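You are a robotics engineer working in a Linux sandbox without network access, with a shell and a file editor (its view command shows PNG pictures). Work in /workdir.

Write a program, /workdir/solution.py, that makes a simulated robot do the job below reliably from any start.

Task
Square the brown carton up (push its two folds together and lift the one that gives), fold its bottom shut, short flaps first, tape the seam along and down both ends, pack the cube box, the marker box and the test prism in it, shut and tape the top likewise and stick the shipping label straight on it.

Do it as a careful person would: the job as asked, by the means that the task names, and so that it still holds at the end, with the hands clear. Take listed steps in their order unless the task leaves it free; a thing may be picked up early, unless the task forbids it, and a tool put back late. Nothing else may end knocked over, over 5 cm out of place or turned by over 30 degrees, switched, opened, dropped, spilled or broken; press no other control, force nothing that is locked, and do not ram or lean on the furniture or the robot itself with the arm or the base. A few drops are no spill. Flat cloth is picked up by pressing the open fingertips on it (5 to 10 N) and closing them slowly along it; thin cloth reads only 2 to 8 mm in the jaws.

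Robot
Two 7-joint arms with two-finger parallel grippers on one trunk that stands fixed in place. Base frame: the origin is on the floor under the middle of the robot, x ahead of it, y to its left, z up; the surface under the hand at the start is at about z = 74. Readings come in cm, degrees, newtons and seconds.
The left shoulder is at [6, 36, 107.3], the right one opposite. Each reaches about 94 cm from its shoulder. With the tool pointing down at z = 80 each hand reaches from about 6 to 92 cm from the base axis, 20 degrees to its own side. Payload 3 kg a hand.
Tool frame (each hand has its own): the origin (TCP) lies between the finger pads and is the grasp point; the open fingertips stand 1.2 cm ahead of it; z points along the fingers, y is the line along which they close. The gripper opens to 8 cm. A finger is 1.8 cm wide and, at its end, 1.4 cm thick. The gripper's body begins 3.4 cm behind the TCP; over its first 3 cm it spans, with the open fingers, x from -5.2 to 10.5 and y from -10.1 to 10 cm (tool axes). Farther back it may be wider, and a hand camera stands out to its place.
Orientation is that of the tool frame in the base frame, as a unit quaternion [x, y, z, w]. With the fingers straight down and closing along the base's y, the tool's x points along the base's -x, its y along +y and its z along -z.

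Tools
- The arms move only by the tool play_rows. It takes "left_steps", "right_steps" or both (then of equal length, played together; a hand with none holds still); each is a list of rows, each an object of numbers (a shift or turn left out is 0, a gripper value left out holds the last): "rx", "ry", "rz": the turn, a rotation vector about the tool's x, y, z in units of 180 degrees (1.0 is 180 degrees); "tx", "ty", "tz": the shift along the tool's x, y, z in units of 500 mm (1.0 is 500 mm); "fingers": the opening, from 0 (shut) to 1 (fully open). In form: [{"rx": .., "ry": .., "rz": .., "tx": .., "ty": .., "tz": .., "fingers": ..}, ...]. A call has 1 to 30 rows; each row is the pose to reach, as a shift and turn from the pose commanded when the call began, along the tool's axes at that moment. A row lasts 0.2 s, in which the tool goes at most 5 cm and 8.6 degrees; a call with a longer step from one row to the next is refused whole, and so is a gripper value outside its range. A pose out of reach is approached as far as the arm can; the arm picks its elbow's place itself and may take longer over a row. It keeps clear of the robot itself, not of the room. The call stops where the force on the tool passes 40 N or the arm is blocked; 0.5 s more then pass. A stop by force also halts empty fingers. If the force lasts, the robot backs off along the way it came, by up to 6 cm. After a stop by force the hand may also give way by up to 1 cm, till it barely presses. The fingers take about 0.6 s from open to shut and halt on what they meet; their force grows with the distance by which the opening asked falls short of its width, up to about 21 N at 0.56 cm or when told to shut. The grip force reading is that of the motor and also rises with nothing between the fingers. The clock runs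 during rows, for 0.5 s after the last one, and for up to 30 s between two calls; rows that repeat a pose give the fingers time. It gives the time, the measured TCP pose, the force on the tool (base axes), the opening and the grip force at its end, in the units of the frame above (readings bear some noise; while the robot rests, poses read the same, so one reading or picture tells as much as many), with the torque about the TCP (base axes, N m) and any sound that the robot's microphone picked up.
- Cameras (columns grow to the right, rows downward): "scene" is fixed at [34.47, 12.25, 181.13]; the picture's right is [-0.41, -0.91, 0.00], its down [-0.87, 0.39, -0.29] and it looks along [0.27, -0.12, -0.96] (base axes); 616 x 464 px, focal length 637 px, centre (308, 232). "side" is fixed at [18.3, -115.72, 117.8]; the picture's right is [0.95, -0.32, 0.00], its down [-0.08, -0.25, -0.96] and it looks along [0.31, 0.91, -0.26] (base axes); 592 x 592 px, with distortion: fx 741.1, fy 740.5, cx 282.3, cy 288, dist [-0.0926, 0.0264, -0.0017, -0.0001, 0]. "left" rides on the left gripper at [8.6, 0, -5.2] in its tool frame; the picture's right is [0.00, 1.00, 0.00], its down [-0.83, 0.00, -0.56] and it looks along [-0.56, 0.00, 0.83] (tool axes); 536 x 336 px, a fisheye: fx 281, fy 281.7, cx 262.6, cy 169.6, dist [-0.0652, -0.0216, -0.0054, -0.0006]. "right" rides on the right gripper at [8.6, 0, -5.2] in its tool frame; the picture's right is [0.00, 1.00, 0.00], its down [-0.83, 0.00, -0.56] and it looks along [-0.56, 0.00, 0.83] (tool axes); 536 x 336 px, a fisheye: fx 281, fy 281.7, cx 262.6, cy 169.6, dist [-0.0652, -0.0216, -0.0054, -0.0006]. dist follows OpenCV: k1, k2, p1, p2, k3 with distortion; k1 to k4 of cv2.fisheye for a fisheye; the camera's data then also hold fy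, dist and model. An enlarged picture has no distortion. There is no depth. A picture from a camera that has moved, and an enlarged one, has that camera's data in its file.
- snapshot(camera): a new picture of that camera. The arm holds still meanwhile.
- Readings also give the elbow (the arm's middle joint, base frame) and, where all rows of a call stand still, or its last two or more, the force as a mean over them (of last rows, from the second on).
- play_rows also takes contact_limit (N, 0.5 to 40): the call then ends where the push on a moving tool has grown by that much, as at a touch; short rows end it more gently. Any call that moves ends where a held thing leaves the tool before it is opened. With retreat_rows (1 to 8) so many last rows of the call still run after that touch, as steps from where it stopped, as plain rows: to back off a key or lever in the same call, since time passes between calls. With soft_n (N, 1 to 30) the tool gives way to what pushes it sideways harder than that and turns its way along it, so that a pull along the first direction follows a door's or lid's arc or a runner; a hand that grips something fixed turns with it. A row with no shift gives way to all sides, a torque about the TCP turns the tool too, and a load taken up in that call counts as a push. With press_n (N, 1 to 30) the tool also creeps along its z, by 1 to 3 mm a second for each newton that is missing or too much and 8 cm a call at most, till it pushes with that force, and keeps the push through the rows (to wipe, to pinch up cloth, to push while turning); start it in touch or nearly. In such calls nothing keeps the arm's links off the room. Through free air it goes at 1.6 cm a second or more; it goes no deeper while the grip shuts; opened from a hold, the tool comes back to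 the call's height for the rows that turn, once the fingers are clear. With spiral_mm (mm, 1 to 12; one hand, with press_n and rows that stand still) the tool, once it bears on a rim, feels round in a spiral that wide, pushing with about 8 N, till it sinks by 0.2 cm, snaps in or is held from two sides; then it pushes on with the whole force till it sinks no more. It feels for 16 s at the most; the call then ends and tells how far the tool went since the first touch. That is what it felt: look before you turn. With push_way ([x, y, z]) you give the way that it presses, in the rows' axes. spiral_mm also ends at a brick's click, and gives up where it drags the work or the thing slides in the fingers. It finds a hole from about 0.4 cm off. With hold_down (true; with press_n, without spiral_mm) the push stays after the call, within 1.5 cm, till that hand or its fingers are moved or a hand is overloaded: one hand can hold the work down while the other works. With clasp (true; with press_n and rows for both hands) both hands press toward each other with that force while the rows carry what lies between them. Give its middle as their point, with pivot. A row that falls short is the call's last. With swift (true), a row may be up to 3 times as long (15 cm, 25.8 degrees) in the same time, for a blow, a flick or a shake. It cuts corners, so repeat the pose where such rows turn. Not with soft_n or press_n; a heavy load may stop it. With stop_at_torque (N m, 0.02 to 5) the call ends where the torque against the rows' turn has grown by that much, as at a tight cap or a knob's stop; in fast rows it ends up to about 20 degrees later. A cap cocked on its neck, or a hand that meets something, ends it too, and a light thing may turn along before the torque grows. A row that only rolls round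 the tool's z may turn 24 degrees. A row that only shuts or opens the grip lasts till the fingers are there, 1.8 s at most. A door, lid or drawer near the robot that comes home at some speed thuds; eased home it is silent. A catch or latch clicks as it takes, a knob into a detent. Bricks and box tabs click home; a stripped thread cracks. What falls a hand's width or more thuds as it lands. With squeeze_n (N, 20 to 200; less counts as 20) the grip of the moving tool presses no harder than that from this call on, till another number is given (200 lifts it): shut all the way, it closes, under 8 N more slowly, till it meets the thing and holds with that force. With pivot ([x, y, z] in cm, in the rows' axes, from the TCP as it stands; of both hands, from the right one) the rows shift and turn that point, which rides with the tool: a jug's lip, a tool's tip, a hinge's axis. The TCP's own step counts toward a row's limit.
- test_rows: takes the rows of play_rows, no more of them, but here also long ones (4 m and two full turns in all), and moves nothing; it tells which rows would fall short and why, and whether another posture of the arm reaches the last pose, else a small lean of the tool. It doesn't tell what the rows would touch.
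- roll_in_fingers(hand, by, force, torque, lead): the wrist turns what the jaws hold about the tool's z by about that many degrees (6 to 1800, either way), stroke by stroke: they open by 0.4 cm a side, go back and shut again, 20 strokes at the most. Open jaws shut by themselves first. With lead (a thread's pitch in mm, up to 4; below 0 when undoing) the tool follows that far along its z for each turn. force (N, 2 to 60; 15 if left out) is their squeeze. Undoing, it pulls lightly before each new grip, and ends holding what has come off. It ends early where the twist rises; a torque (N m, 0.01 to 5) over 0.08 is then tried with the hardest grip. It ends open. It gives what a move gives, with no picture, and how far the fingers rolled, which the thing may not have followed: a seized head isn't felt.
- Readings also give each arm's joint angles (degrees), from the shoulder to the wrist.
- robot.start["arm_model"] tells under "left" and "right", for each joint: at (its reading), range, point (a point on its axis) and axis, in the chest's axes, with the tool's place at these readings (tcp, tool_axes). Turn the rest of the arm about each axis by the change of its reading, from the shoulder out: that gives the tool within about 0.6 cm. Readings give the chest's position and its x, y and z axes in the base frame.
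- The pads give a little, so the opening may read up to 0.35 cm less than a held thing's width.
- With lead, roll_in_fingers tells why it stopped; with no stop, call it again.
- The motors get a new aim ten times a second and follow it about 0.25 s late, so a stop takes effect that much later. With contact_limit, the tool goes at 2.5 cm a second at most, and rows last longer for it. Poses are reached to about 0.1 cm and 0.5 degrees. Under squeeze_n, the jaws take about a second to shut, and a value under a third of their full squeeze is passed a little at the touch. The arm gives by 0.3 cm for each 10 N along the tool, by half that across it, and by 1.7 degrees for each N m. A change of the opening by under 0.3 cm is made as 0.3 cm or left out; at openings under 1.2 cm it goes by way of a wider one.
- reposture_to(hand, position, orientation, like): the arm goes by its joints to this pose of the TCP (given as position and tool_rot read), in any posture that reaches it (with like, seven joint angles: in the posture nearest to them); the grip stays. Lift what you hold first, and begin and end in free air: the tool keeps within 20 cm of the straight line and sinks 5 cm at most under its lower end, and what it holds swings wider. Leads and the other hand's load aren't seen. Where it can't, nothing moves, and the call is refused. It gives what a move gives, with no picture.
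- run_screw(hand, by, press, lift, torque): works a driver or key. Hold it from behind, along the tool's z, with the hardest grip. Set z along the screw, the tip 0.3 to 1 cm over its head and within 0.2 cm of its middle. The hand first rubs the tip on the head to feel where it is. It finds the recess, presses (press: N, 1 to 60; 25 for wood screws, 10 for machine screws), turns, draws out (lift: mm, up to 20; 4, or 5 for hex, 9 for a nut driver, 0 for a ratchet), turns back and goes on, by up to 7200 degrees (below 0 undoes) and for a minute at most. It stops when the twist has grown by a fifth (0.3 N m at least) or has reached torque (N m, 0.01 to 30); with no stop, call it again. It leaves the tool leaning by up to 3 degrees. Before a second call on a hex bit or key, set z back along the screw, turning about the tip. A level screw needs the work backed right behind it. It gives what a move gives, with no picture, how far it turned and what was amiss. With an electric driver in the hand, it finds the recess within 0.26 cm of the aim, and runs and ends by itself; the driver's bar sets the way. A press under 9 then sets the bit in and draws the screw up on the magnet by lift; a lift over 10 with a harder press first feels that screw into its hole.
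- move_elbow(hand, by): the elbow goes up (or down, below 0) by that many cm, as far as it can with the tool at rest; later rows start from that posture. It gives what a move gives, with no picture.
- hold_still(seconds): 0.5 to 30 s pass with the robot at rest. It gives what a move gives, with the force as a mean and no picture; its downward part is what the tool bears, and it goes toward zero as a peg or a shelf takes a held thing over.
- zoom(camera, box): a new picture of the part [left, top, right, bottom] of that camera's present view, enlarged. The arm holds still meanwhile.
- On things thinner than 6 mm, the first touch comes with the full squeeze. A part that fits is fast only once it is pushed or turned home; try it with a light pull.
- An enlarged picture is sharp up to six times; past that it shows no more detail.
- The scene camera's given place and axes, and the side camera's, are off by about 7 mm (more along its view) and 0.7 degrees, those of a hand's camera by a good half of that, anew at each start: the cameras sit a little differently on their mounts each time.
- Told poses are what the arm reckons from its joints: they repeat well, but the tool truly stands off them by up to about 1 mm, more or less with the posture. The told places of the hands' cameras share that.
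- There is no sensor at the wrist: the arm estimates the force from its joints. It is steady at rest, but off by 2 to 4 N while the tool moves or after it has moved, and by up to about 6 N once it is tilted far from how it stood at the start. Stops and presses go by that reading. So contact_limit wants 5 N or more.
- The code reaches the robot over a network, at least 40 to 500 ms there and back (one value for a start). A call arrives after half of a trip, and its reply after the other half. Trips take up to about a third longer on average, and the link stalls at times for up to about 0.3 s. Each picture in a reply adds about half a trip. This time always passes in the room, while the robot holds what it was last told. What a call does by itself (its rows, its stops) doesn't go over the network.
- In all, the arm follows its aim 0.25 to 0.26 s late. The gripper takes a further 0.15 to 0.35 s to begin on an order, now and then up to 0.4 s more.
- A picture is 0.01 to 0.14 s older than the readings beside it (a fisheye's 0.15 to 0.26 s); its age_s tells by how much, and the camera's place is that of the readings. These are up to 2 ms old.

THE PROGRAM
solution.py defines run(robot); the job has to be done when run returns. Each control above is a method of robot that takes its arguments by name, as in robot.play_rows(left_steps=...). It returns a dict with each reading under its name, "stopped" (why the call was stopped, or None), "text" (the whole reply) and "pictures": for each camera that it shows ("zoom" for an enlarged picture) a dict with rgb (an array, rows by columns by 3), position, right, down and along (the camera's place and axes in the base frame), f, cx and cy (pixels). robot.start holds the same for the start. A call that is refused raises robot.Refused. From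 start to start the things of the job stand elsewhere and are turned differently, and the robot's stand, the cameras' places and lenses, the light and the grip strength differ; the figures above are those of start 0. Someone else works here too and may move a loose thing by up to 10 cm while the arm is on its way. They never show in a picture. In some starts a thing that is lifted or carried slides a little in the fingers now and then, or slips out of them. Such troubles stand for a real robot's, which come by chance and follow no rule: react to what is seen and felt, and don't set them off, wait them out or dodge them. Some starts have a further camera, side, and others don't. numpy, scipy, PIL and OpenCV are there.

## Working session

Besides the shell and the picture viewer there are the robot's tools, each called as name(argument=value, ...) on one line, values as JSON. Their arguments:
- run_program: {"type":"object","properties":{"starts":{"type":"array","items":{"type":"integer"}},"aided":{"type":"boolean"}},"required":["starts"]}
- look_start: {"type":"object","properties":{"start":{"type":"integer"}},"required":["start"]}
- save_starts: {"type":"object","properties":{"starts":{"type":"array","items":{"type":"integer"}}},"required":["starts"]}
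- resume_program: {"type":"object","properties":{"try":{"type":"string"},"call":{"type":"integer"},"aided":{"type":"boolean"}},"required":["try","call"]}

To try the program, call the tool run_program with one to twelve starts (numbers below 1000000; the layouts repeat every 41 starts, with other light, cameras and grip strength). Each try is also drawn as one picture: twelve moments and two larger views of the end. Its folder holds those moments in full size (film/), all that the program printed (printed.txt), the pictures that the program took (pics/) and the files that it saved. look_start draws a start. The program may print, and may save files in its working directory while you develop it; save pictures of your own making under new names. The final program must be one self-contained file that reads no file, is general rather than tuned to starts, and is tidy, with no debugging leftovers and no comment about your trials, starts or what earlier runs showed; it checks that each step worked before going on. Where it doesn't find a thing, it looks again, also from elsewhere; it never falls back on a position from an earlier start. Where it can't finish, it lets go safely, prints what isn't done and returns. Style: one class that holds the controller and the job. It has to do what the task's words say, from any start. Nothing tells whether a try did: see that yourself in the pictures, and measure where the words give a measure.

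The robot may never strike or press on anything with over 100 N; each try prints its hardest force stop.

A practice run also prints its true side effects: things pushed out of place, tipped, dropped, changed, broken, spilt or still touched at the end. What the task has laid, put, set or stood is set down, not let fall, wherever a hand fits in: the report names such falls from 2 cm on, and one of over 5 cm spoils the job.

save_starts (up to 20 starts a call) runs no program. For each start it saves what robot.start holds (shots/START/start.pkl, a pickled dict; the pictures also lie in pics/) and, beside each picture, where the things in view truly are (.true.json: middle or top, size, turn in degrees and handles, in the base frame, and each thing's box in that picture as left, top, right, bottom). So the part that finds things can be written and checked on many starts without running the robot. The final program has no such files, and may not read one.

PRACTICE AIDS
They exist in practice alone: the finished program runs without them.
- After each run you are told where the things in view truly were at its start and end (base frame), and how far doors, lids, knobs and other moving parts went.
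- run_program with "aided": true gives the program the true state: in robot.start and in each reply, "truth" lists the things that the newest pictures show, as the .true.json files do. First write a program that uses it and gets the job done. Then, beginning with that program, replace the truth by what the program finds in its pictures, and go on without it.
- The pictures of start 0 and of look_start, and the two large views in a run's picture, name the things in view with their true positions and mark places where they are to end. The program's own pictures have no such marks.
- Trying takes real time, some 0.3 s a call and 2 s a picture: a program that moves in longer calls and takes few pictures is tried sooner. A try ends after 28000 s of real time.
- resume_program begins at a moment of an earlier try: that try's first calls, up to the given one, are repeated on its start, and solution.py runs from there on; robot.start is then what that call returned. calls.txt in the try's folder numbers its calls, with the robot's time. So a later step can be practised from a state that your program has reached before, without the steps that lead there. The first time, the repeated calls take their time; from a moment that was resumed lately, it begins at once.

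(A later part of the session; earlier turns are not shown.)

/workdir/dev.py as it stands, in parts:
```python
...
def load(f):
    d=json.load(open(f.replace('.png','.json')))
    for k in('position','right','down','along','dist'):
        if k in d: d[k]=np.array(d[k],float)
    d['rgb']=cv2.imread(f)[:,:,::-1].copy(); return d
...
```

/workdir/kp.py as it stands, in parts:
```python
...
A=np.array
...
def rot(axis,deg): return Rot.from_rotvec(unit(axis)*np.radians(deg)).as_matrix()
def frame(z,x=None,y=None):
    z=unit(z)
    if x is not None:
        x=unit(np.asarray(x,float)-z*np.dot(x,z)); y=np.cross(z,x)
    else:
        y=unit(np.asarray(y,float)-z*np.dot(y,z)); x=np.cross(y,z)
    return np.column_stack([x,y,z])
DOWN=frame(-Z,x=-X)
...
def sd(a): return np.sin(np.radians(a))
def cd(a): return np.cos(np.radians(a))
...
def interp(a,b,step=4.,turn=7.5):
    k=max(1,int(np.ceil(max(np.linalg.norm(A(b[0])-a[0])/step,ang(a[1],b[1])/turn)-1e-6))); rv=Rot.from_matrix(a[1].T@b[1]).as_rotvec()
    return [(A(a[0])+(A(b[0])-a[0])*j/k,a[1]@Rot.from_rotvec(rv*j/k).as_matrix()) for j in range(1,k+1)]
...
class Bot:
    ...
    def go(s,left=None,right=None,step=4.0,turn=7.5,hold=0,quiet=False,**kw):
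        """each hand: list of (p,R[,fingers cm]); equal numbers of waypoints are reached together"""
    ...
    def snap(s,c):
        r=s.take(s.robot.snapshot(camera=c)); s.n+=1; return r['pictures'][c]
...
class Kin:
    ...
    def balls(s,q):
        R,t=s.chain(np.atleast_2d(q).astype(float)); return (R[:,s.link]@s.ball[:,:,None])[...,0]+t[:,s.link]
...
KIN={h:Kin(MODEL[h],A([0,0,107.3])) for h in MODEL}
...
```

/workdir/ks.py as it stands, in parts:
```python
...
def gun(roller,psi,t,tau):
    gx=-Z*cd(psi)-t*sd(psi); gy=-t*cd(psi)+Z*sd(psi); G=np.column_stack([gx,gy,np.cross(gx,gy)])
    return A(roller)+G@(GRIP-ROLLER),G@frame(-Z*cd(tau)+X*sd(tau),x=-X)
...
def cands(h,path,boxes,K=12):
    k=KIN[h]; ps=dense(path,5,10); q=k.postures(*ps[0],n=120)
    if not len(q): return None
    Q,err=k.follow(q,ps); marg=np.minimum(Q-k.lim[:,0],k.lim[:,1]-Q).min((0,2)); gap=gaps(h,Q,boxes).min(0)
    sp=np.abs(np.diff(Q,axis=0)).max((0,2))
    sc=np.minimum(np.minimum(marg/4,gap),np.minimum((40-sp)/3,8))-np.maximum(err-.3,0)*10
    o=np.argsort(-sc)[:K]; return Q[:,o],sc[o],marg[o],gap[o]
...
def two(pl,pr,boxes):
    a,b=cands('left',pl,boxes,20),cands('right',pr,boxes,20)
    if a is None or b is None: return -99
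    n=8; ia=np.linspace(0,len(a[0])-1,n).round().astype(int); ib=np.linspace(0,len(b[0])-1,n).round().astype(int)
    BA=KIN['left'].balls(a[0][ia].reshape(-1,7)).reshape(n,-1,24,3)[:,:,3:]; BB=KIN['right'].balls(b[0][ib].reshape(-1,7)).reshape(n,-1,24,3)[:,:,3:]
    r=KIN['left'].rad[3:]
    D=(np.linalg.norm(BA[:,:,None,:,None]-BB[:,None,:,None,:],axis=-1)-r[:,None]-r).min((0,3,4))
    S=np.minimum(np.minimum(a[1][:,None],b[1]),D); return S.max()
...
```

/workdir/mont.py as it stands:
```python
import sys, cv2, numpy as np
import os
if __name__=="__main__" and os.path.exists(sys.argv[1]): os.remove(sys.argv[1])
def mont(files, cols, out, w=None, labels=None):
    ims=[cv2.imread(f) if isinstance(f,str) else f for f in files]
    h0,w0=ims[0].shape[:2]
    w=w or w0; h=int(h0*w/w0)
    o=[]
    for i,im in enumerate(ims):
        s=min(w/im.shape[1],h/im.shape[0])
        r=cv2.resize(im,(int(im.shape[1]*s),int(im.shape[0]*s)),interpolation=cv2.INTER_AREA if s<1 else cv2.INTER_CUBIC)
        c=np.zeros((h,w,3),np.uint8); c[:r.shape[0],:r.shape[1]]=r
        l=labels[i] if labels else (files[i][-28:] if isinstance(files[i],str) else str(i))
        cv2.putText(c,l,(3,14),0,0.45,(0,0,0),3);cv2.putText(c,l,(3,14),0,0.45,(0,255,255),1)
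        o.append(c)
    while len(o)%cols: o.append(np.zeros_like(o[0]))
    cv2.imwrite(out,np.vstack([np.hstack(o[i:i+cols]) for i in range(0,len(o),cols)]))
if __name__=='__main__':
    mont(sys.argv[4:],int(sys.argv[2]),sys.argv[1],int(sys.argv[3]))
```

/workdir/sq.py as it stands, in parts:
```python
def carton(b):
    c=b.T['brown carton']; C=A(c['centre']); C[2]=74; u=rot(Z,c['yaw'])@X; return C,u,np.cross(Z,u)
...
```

View /workdir/v/a.png

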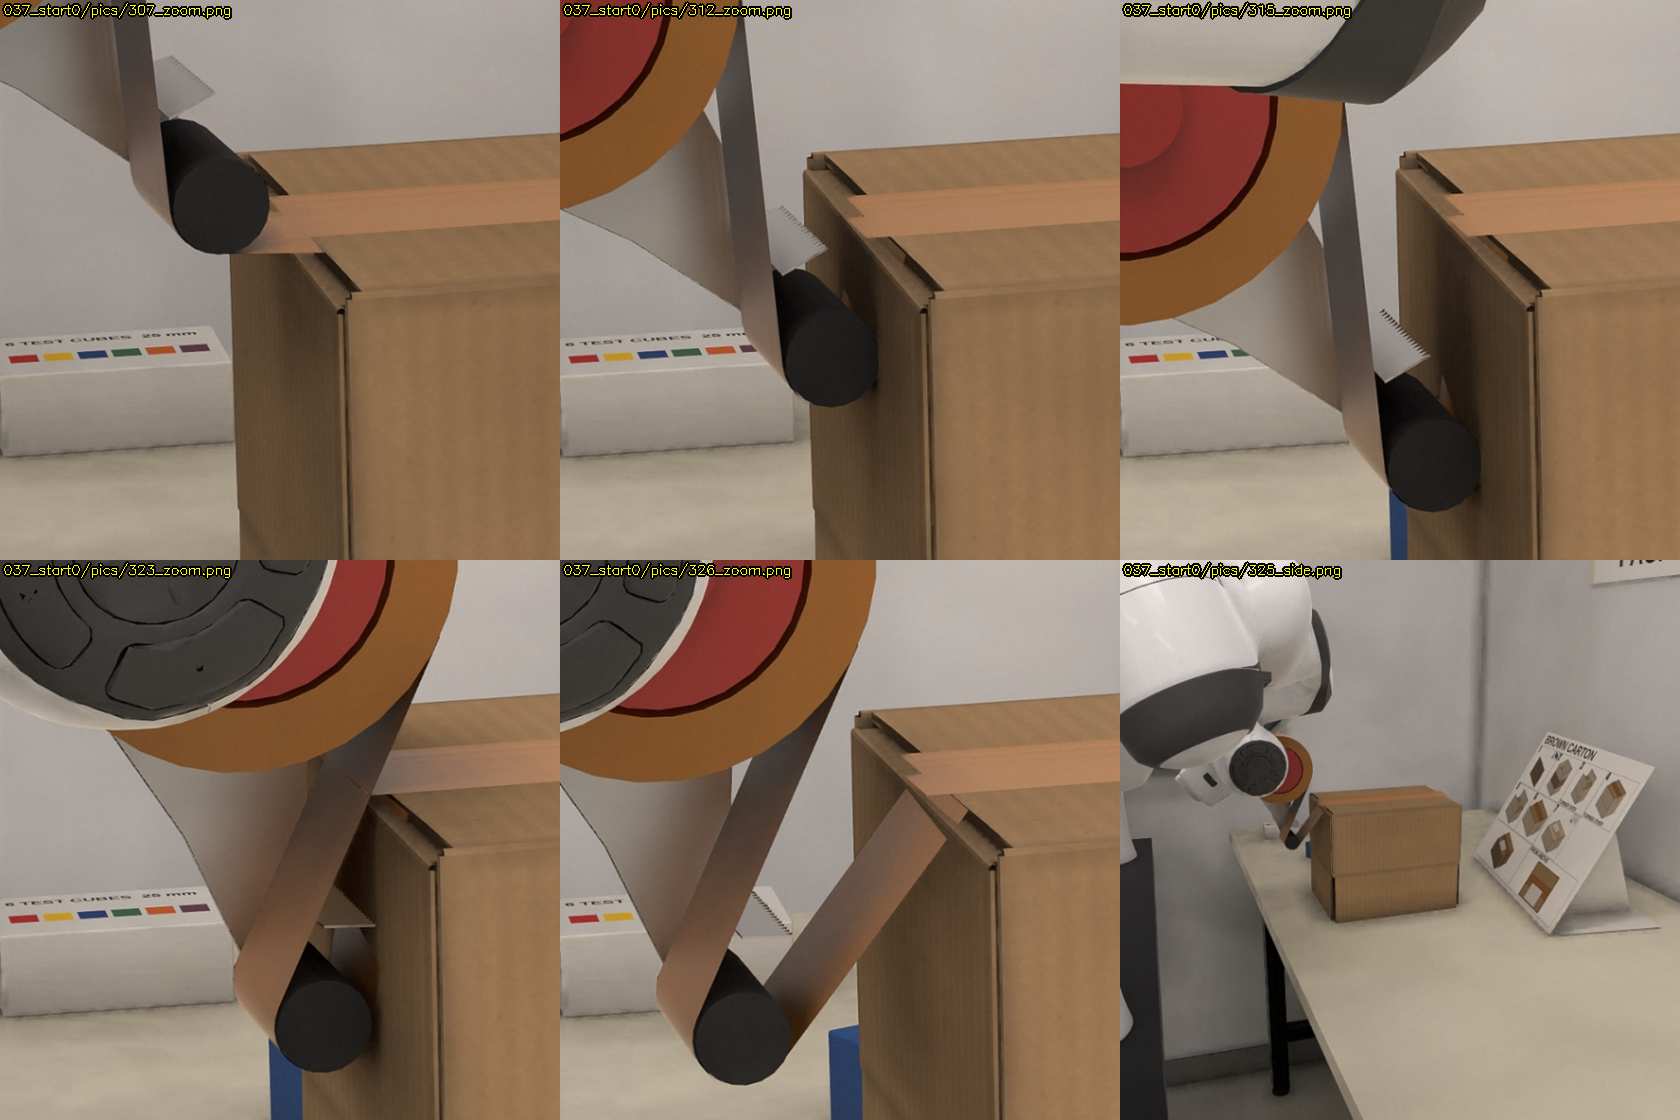

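```bash
cd /workdir
cat > ks2.py <<'E'
from ks import *
def lp(H,o,a,lmax,r=4.2):
    lean=np.interp(a,[5,45],[0,lmax]); R=frame(-Z*cd(lean)-o*sd(lean),x=o); n=o*cd(a)+Z*sd(a); e=-o*sd(a)+Z*cd(a); P=H+o*8+n*.35
    return P+e*(7 if a<=20 else r)-R@A([0,0,1.2]),R
def ph(xe,xc,yc,phi,top,tau=30):
    t=A([-cd(phi),sd(phi),0]); s=np.cross(t,Z); c=A([xc,yc,top]); L=xe+37
    R=rot(Y,30); boxes=[(A([L+7.6,-15,87.2])+R@X*3,R,A([3,27,15.3])),(A([xe+30,22,77.7]),np.eye(3),A([10,10,3.8]))]
    g=lambda a,z,psi:gun(c+t*a+Z*z,psi,t,tau); o={}
    aa=(-50,0,20,45,65,80)
    for nm,sg in(('Lfar',1),('Lnear',-1)):
        for lf,ln in((0,50),(25,25)):
            o[nm+str(lf)]=two([lp(c,s*sg,a,lf if sg>0 else ln) for a in aa],[lp(c,-s*sg,a,ln if sg>0 else lf) for a in aa],boxes)
    end=[g(9,1.3,65),g(12.6,0,65),g(12.6,-5.5,65),g(12.6,-5.5,35)]
    o['behind']=max(two([(c-t*5+Z*z,frame(-Z,x=xd)) for z in(3,1.3,1.2)],end,boxes) for xd in(s,-s,-t))
    return o
for xe,dx in((30,17),(40,12),(50,0)):
    for phi in(55,70,90,105):
        xc=xe+max(dx,11.35*abs(cd(phi))+8.35*sd(phi)+1)
        for yc in(-20,-10):
            a=ph(xe,xc,yc,phi,92.5); b=ph(xe,xc,yc,phi,84.8)
            print(xe,round(xc),yc,'phi',phi,' '.join('%s %5.1f'%kv for kv in a.items()),'|',' '.join('%5.1f'%v for v in b.values()),flush=True)
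E
time python3 ks2.py
```

```text
30 47 -20 phi 55 Lfar0   1.5 Lfar25   2.5 Lnear0   0.9 Lnear25  -0.8 behind   1.5 |   2.0   2.4   2.1   0.6   2.8
30 47 -10 phi 55 Lfar0   3.1 Lfar25   2.8 Lnear0   2.7 Lnear25   1.0 behind   2.5 |   2.7   3.0   2.9   1.2   4.6
30 47 -20 phi 70 Lfar0   1.4 Lfar25   2.3 Lnear0   2.8 Lnear25   1.1 behind   0.2 |   1.5   2.1   2.9   1.2   1.6
30 47 -10 phi 70 Lfar0   3.1 Lfar25   1.7 Lnear0   3.1 Lnear25   2.6 behind   2.0 |   3.1   2.4   3.1   2.7   3.1
30 47 -20 phi 90 Lfar0   0.1 Lfar25  -2.7 Lnear0   3.1 Lnear25   3.0 behind   0.7 |   0.3  -2.0   3.1   3.0   0.6
30 47 -10 phi 90 Lfar0   0.1 Lfar25  -1.6 Lnear0   3.1 Lnear25   3.0 behind   2.8 |   0.8  -0.8   3.1   3.0   2.7
30 47 -20 phi 105 Lfar0 -99.0 Lfar25 -99.0 Lnear0   3.1 Lnear25   3.0 behind   0.1 |  -2.5  -4.4   3.1   3.0  -1.0
30 47 -10 phi 105 Lfar0  -1.5 Lfar25  -3.5 Lnear0   3.1 Lnear25   3.0 behind  -2.9 |  -1.4  -3.5   3.1   3.0   0.1
40 54 -20 phi 55 Lfar0   3.1 Lfar25   3.0 Lnear0   1.4 Lnear25  -0.3 behind  -0.2 |   3.1   2.6   1.4  -0.3  -0.1
40 54 -10 phi 55 Lfar0   3.1 Lfar25   3.0 Lnear0   1.8 Lnear25   0.0 behind   2.0 |   3.1   3.0   1.9   0.2   3.3
40 53 -20 phi 70 Lfar0   2.4 Lfar25  -0.0 Lnear0   2.3 Lnear25   0.6 behind  -1.8 |   2.3  -0.8   2.7   0.9  -1.5
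40 53 -10 phi 70 Lfar0   3.1 Lfar25   1.1 Lnear0   3.1 Lnear25   1.1 behind   0.4 |   3.1   1.2   3.1   1.5   1.8
40 52 -20 phi 90 Lfar0 -99.0 Lfar25 -99.0 Lnear0   3.1 Lnear25   2.6 behind   0.0 | -99.0 -99.0   3.1   3.0   0.3
40 52 -10 phi 90 Lfar0  -0.7 Lfar25  -2.4 Lnear0   3.1 Lnear25   3.0 behind   2.5 |  -0.4  -2.6   3.1   3.0   1.0
40 52 -20 phi 105 Lfar0 -99.0 Lfar25 -99.0 Lnear0   3.1 Lnear25   3.0 behind   2.3 | -99.0 -99.0   3.1   3.0  -2.2
40 52 -10 phi 105 Lfar0  -2.4 Lfar25  -4.5 Lnear0   3.1 Lnear25   3.0 behind  -4.4 |  -2.5  -4.5   3.1   3.0   0.6
50 64 -20 phi 55 Lfar0 -99.0 Lfar25 -99.0 Lnear0  -2.5 Lnear25  -3.2 behind -99.0 | -99.0 -99.0  -1.0  -2.6 -99.0
50 64 -10 phi 55 Lfar0   2.5 Lfar25   0.8 Lnear0  -1.7 Lnear25  -4.3 behind  -2.6 |   2.3   0.2  -0.5  -3.4  -1.7
50 63 -20 phi 70 Lfar0 -99.0 Lfar25 -99.0 Lnear0   1.0 Lnear25  -0.7 behind -99.0 | -99.0 -99.0   1.3  -0.5 -99.0
50 63 -10 phi 70 Lfar0 -99.0 Lfar25 -99.0 Lnear0   1.8 Lnear25  -0.1 behind  -3.5 | -99.0 -99.0   2.0   0.2  -3.0
50 59 -20 phi 90 Lfar0 -99.0 Lfar25 -99.0 Lnear0   3.1 Lnear25   1.8 behind -99.0 | -99.0 -99.0   3.1   2.2 -99.0
50 59 -10 phi 90 Lfar0 -99.0 Lfar25 -99.0 Lnear0   3.1 Lnear25   2.8 behind   1.4 | -99.0 -99.0   3.1   2.8  -0.6
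50 62 -20 phi 105 Lfar0 -99.0 Lfar25 -99.0 Lnear0   3.1 Lnear25   3.0 behind -99.0 | -99.0 -99.0   3.1   3.0 -99.0
50 62 -10 phi 105 Lfar0 -99.0 Lfar25 -99.0 Lnear0   3.1 Lnear25   3.0 behind -18.5 | -99.0 -99.0   3.1   3.0 -36.6
real	0m26.119s
user	0m24.878s
sys	0m1.371s
```

```bash
cd /workdir; cat > ks3.py <<'E'
from ks import *
def pair(a,b,ib):
    BA=KIN['left'].balls(a[0][-1])[:,3:]; BB=KIN['right'].balls(b[0][ib].reshape(-1,7)).reshape(len(ib),-1,24,3)[:,:,3:]; r=KIN['left'].rad[3:]
    D=(np.linalg.norm(BA[None,:,None,:,None]-BB[:,None,:,None,:],axis=-1)-r[:,None]-r).min((0,3,4))
    S=np.minimum(np.minimum(a[1][:,None],b[1]),D); i,j=np.unravel_index(S.argmax(),S.shape); return S[i,j],D[i,j],a[0][-1,i],b[0][-1,j],b[0][0,j]
for xe,xc in((30,47),(40,52),(50,59.5)):
  for yc in(-18,-10):
    for top in(92.5,84.8):
      for tau in(0,30):
        t=Y; s=X; c=A([xc,yc,top]); L=xe+37; R=rot(Y,30); boxes=[(A([L+7.6,-15,87.2])+R@X*3,R,A([3,27,15.3]))]
        g=lambda a,z,psi:gun(c+t*a+Z*z,psi,t,tau)
        tape=[g(-14,-5.5,-45),g(-12.5,1.5,-45),g(-9,1,0),g(2,1,0),g(8,1,5),g(8,1,65),g(12.6,0,65),g(12.6,-5.5,65),g(12.6,-5.5,35)]
        b=cands('right',tape,boxes,30); n=len(b[0]); ib=np.linspace(n-9,n-1,5).astype(int); res=[]
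        for a in(-5,0):
            for nm,d in(('v',-Z),('L20',-Z*cd(20)-t*sd(20)),('N20',-Z*cd(20)+s*sd(20)),('F15',-Z*cd(15)-s*sd(15))):
                for xn,xd in(('-t',-t),('s',s),('-s',-s)):
                    A_=cands('left',[(c+t*a+Z*1.2,frame(d,x=xd))],boxes,20)
                    if A_ is not None: res.append((*pair(A_,b,ib),a,nm,xn))
        res.sort(key=lambda r:-r[0])
        print(xe,yc,top,'tau',tau,'tape %.1f'%b[1][0],[(round(r[0],1),*r[5:]) for r in res[:3]],res[0][2].astype(int) if res else '',res[0][4].astype(int) if res else '',flush=True)
E
time python3 ks3.py | sed 's/np.float64//g'
```

```text
Traceback (most recent call last):
  File "/workdir/ks3.py", line 17, in <module>
    A_=cands('left',[(c+t*a+Z*1.2,frame(d,x=xd))],boxes,20)
  File "/workdir/ks.py", line 23, in cands
    sp=np.abs(np.diff(Q,axis=0)).max((0,2))
ValueError: zero-size array to reduction operation maximum which has no identity

real	0m0.288s
user	0m0.448s
sys	0m0.024s
```

```bash
cd /workdir; sed -i "s/\[(c+t\*a+Z\*1.2,frame(d,x=xd))\]/[(c+t*a+Z*z,frame(d,x=xd)) for z in(2,1.2)]/" ks3.py; time python3 ks3.py | sed 's/np.float64//g'
```

```text
30 -18 92.5 tau 0 tape -58.2 [((-58.2), -5, 'v', '-t'), ((-58.2), -5, 'v', 's'), ((-58.2), -5, 'v', '-s')] [   8   75   83   78  -74   86 -184] [  94   26 -109  173  164   82   73]
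30 -18 92.5 tau 30 tape 2.6 [((2.6), -5, 'N20', '-s'), ((2.6), 0, 'v', '-t'), ((2.6), 0, 'N20', '-s')] [-68 -65 107  91  53  55  31] [  51  -72 -106  149 -138   -3  -88]
30 -18 84.8 tau 0 tape -76.1 [((-76.1), -5, 'v', '-t'), ((-76.1), -5, 'v', 's'), ((-76.1), -5, 'v', '-s')] [  10   73   70   80  -69   75 -185] [  43  -93 -117  155  135   23  -24]
30 -18 84.8 tau 30 tape 1.3 [((0.9), -5, 'v', '-t'), ((0.9), -5, 'L20', '-t'), ((0.9), 0, 'v', '-t')] [102  89 -89  79  89  89 113] [-124   80   65  143 -160   -2  -76]
30 -10 92.5 tau 0 tape -86.9 [((-86.9), -5, 'v', '-t'), ((-86.9), -5, 'v', 's'), ((-86.9), -5, 'v', '-s')] [  -7   72   85   96  -72   83 -182] [ 115   78  -72  172 -155   58  119]
30 -10 92.5 tau 30 tape 2.0 [((2.0), -5, 'v', '-t'), ((2.0), -5, 'N20', '-t'), ((2.0), 0, 'v', '-t')] [-70 -88  82  96  87  97 102] [-126   82   74  158 -146   12  -83]
30 -10 84.8 tau 0 tape -73.1 [((-73.1), -5, 'v', '-t'), ((-73.1), -5, 'v', 's'), ((-73.1), -5, 'v', '-s')] [  -6   74   77   97  -76   76 -181] [-120   77   60  164  135   49  -17]
30 -10 84.8 tau 30 tape 0.7 [((0.0), -5, 'v', '-t'), ((0.0), -5, 'N20', '-t'), ((0.0), -5, 'N20', 's')] [-70 -83  95  97  84  83 103] [-123   87   63  152 -164   11  -77]
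40 -18 92.5 tau 0 tape -67.5 [((-67.5), -5, 'v', '-t'), ((-67.5), -5, 'v', 's'), ((-67.5), -5, 'v', '-s')] [  11   78   84   67  -77   89 -191] [-92 -15  75 164 162  76  65]
40 -18 92.5 tau 30 tape 4.9 [((3.0), 0, 'v', '-t'), ((2.8), 0, 'N20', '-t'), ((2.4), -5, 'L20', '-t')] [ 98  87 -96  81  88  96 107] [  61  -73 -104  141 -144   -1  -77]
40 -18 84.8 tau 0 tape -72.3 [((-72.3), -5, 'v', '-t'), ((-72.3), -5, 'v', 's'), ((-72.3), -5, 'v', '-s')] [  11   80   77   69  -76   81 -190] [  53  -96 -114  148  141   26  -28]
40 -18 84.8 tau 30 tape 1.4 [((1.4), 0, 'N20', '-t'), ((1.0), 0, 'N20', '-s'), ((1.0), 0, 'N20', 's')] [-70 -87  97  93  82  63 108] [  64  -83 -113  136 -158    0  -74]
40 -10 92.5 tau 0 tape -90.0 [((-90.0), -5, 'v', '-t'), ((-90.0), -5, 'v', 's'), ((-90.0), -5, 'v', '-s')] [  -5   74   85   88  -74   86 -188] [ 105   79  -74  164 -159   59  119]
40 -10 92.5 tau 30 tape 3.6 [((2.4), -5, 'N20', '-t'), ((2.1), 0, 'N20', '-t'), ((1.4), -5, 'v', '-t')] [-67 -89  87  99  83  73 103] [-115   81   77  149 -150   12  -72]
40 -10 84.8 tau 0 tape -76.6 [((-76.6), -5, 'v', '-t'), ((-76.6), -5, 'v', 's'), ((-76.6), -5, 'v', '-s')] [  -4   78   78   89  -77   79 -187] [-111   82   63  156  141   49  -21]
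40 -10 84.8 tau 30 tape 0.0 [((0.0), -5, 'N20', '-t'), ((0.0), -5, 'N20', 's'), ((0.0), -5, 'N20', '-s')] [-69 -79 103  99  76  55 105] [-113   89   66  145 -164   12  -72]
50 -18 92.5 tau 0 tape -80.0 [((-80.0), -5, 'v', '-t'), ((-80.0), -5, 'v', 's'), ((-80.0), -5, 'v', '-s')] [  24   84   91   38  -87   95 -206] [-87  14  67 150 157  62  41]
50 -18 92.5 tau 30 tape 5.1 [((2.7), 0, 'N20', '-t'), ((2.2), 0, 'v', '-t'), ((1.9), -5, 'L20', '-t')] [-82 -83  92  80  77  69 108] [  76  -73 -104  127 -149   -1  -67]
50 -18 84.8 tau 0 tape -77.0 [((-77.0), -5, 'v', '-t'), ((-77.0), -5, 'v', 's'), ((-77.0), -5, 'v', '-s')] [  22   91   92   42  -92   90 -205] [  68  -99 -110  137  146   29  -31]
50 -18 84.8 tau 30 tape 1.3 [((1.3), -5, 'L20', '-t'), ((1.3), 0, 'v', '-t'), ((1.3), 0, 'N20', '-t')] [ 85  86 -81  68 102  78 104] [-102   83   69  124 -158    0  -68]
50 -10 92.5 tau 0 tape -93.7 [((-93.7), -5, 'v', '-t'), ((-93.7), -5, 'v', 's'), ((-93.7), -5, 'v', '-s')] [-93 -85  85  70  87  95 105] [  93   81  -76  151 -163   58  119]
50 -10 92.5 tau 30 tape 3.7 [((0.3), -5, 'N20', '-t'), ((0.0), 0, 'N20', '-t'), ((-0.2), -5, 'v', '-t')] [ 99  89 -92  87  84  73 103] [  80  -72  -99  134 -162    9  -48]
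50 -10 84.8 tau 0 tape -64.2 [((-64.2), -5, 'v', '-t'), ((-64.2), -5, 'v', 's'), ((-64.2), -5, 'v', '-s')] [-94 -80 102  72  77  81 105] [-105   99   66  143  148   41  -35]
50 -10 84.8 tau 30 tape 0.0 [((-0.6), -5, 'N20', '-t'), ((-1.5), 0, 'N20', '-t'), ((-1.7), -5, 'F15', '-t')] [-80 -89  96  86  83  63 103] [ -99   88   70  132 -164   12  -65]
real	0m25.634s
user	0m23.942s
sys	0m1.891s
```

```bash
cd /workdir; python3 mont.py v/a.png 4 480 $(for s in 0 1 7 23 30 39; do echo shots/$s/pics/000_left.png shots/$s/pics/000_right.png; done); python3 - <<'E'
import pickle,numpy as np
for s in range(0,40,3):
    d=pickle.load(open(f'/workdir/shots/{s}/start.pkl','rb')); print(s,d['left_position'],d['right_position'],d['chest position'],np.round(d['chest axes'][0],3),list(d['pictures']),[round(d['pictures'][k]['f']) for k in d['pictures']],d['pictures']['left']['rgb'].shape, d['pictures']['left'].get('model'),d['pictures']['scene']['position'])
print(d.keys()); print(d['text'][:900])
E
```

```text
0 [56.55, 37.62, 107.22] [54.99, -16.85, 103.8] [0.01, 0.0, 107.31] [1. 0. 0.] ['scene', 'right', 'left', 'side'] [637, 281, 281, 741] (336, 536, 3) fisheye [ 34.47  12.25 181.13]
3 [55.81, 31.52, 107.95] [53.04, -17.56, 101.54] [-0.0, 0.02, 107.29] [1. 0. 0.] ['scene', 'right', 'left', 'side'] [494, 281, 281, 568] (336, 536, 3) fisheye [ 51.5    1.68 174.51]
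6 [62.89, 30.45, 107.59] [52.41, -23.34, 107.19] [0.01, 0.01, 107.3] [1. 0. 0.] ['scene', 'right', 'left', 'side'] [469, 281, 281, 719] (336, 536, 3) fisheye [ 56.32  -3.94 178.59]
9 [54.9, 26.25, 103.99] [50.26, -16.53, 102.72] [-0.0, 0.0, 107.3] [1. 0. 0.] ['scene', 'right', 'left', 'side'] [637, 281, 281, 572] (336, 536, 3) fisheye [ 46.5  -20.03 173.52]
12 [55.73, 38.95, 102.11] [48.13, -6.26, 98.84] [-0.0, 0.0, 107.29] [1. 0. 0.] ['scene', 'right', 'left', 'side'] [498, 281, 281, 543] (336, 536, 3) fisheye [ 52.66   4.73 180.41]
15 [55.22, 31.74, 108.33] [58.9, -10.27, 107.54] [-0.01, -0.01, 107.32] [1. 0. 0.] ['scene', 'right', 'left', 'side'] [637, 281, 281, 556] (336, 536, 3) fisheye [ 84.82  -1.94 176.1 ]
18 [62.08, 25.6, 108.35] [50.83, -11.82, 102.75] [0.01, 0.01, 107.29] [1. 0. 0.] ['scene', 'right', 'left', 'side'] [580, 281, 281, 536] (336, 536, 3) fisheye [ 91.58   2.68 171.96]
21 [47.72, 37.46, 107.43] [52.13, -9.2, 107.51] [-0.01, -0.01, 107.31] [1. 0. 0.] ['scene', 'right', 'left', 'side'] [548, 281, 281, 741] (336, 536, 3) fisheye [ 40.75  25.45 179.58]
24 [52.54, 32.76, 100.76] [58.25, -17.73, 104.42] [0.01, 0.02, 107.29] [1. 0. 0.] ['scene', 'right', 'left', 'side'] [502, 281, 281, 508] (336, 536, 3) fisheye [ 37.27   2.05 181.64]
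27 [53.52, 27.38, 104.9] [57.52, -19.62, 98.66] [0.0, -0.0, 107.31] [1. 0. 0.] ['scene', 'right', 'left', 'side'] [637, 281, 281, 558] (336, 536, 3) fisheye [ 31.24   1.71 173.6 ]
30 [57.41, 28.59, 107.53] [57.84, -26.84, 103.76] [-0.0, -0.0, 107.32] [1. 0. 0.] ['scene', 'right', 'left', 'side'] [636, 281, 281, 570] (336, 536, 3) fisheye [ 40.62   1.44 174.86]
33 [45.18, 29.67, 103.17] [56.11, -15.97, 97.96] [-0.01, 0.01, 107.3] [1. 0. 0.] ['scene', 'right', 'left', 'side'] [551, 281, 281, 521] (336, 536, 3) fisheye [ 86.65  14.16 182.71]
36 [41.82, 35.61, 105.04] [57.45, -13.64, 103.7] [-0.01, -0.0, 107.3] [1. 0. 0.] ['scene', 'right', 'left', 'side'] [523, 281, 281, 534] (336, 536, 3) fisheye [ 46.77  19.6  176.93]
39 [51.8, 23.4, 104.97] [61.46, -25.19, 98.49] [-0.01, 0.0, 107.31] [1. 0. 0.] ['scene', 'right', 'left', 'side'] [502, 281, 281, 517] (336, 536, 3) fisheye [ 53.33  -8.85 181.8 ]
dict_keys(['stopped', 'text', 'time', 'left_position', 'left_tool_rot', 'left_force', 'left_torque', 'left_grip_width', 'left_gripper_force', 'left_joint angles', 'left_elbow', 'right_position', 'right_tool_rot', 'right_force', 'right_torque', 'right_grip_width', 'right_gripper_force', 'right_joint angles', 'right_elbow', 'chest position', 'chest axes', 'pictures', 'arm_model'])
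time: 0.0
left_position: [51.8, 23.4, 104.97]
left_tool_rot: [0.0, 1.0, 0.0, 0.0]
left_force: [0.0, 0.0, 0.0]
left_torque: [0.0, 0.0, 0.0]
left_grip_width: 8.0
left_gripper_force: 0.1
left_joint angles: [8.7, -11.0, 6.5, 134.3, 1.4, 56.6, 14.3]
left_elbow: [7.79, 34.81, 139.91]
right_position: [61.46, -25.19, 98.49]
right_tool_rot: [-0.001, 1.0, 0.0, 0.0]
right_force: [0.0, 0.0, 0.0]
right_torque: [0.0, 0.0, 0.0]
right_grip_width: 8.0
right_gripper_force: 0.1
right_joint angles: [6.2, 8.6, 4.9, 121.1, -0.9, 50.3, 11.5]
right_elbow: [18.69, -33.9, 137.32]
chest position: [-0.01, 0.0, 107.31]
chest axes: [[1.0, 0.0004, 0.0], [-0.0004, 1.0, 0.0], [0.0, 0.0, 1.0]]
```

View /workdir/v/a.png

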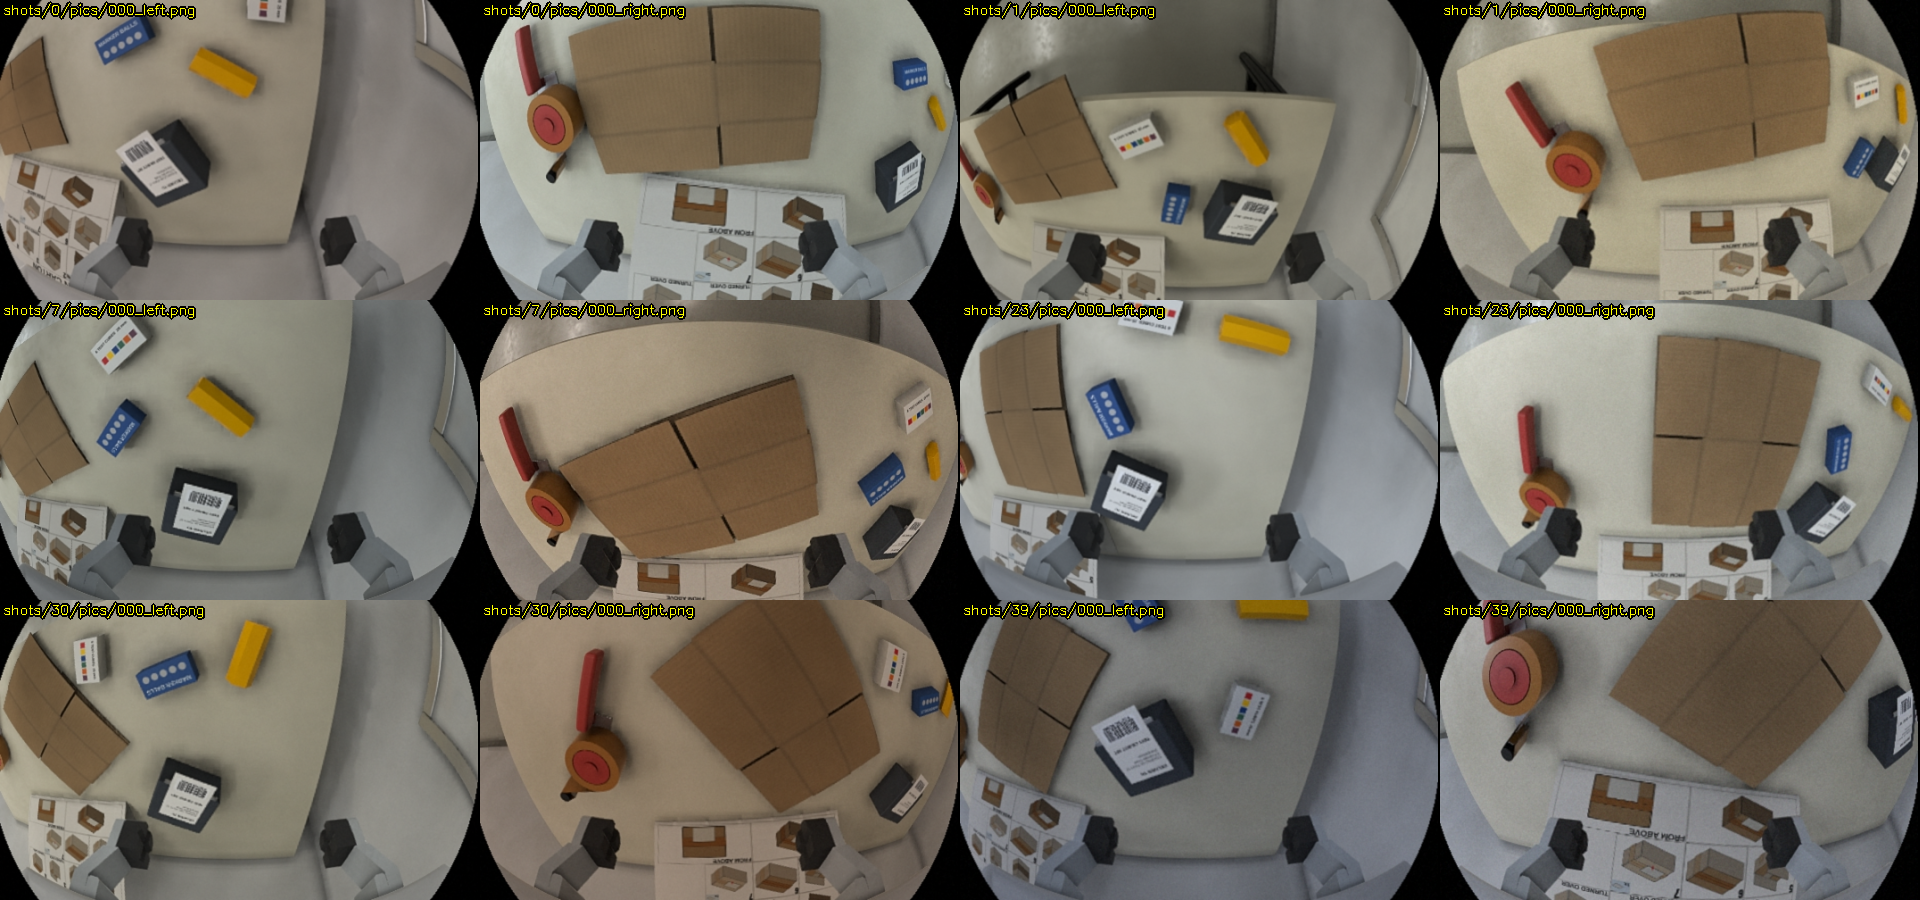

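```bash
cd /workdir; cat > e23.py <<'E'
import pickle
def run(robot):
    b=Bot(robot); out=[]
    b.go(left=([34,18,116],DOWN),right=([34,-28,116],DOWN),hold=3)
    for h in('left','right'): p=b.snap(h); out.append((h,p,dict(b.T),{k:v for k,v in b.r.items() if k!='pictures'}))
    b.go(right=([50,-12,116],DOWN),left=([50,30,108],DOWN),hold=3)
    for h in('right','left'): p=b.snap(h); out.append((h,p,dict(b.T),{k:v for k,v in b.r.items() if k!='pictures'}))
    pickle.dump(out,open('survey.pkl','wb'))
E
./mk e23.py
```

```text
(no output)
```

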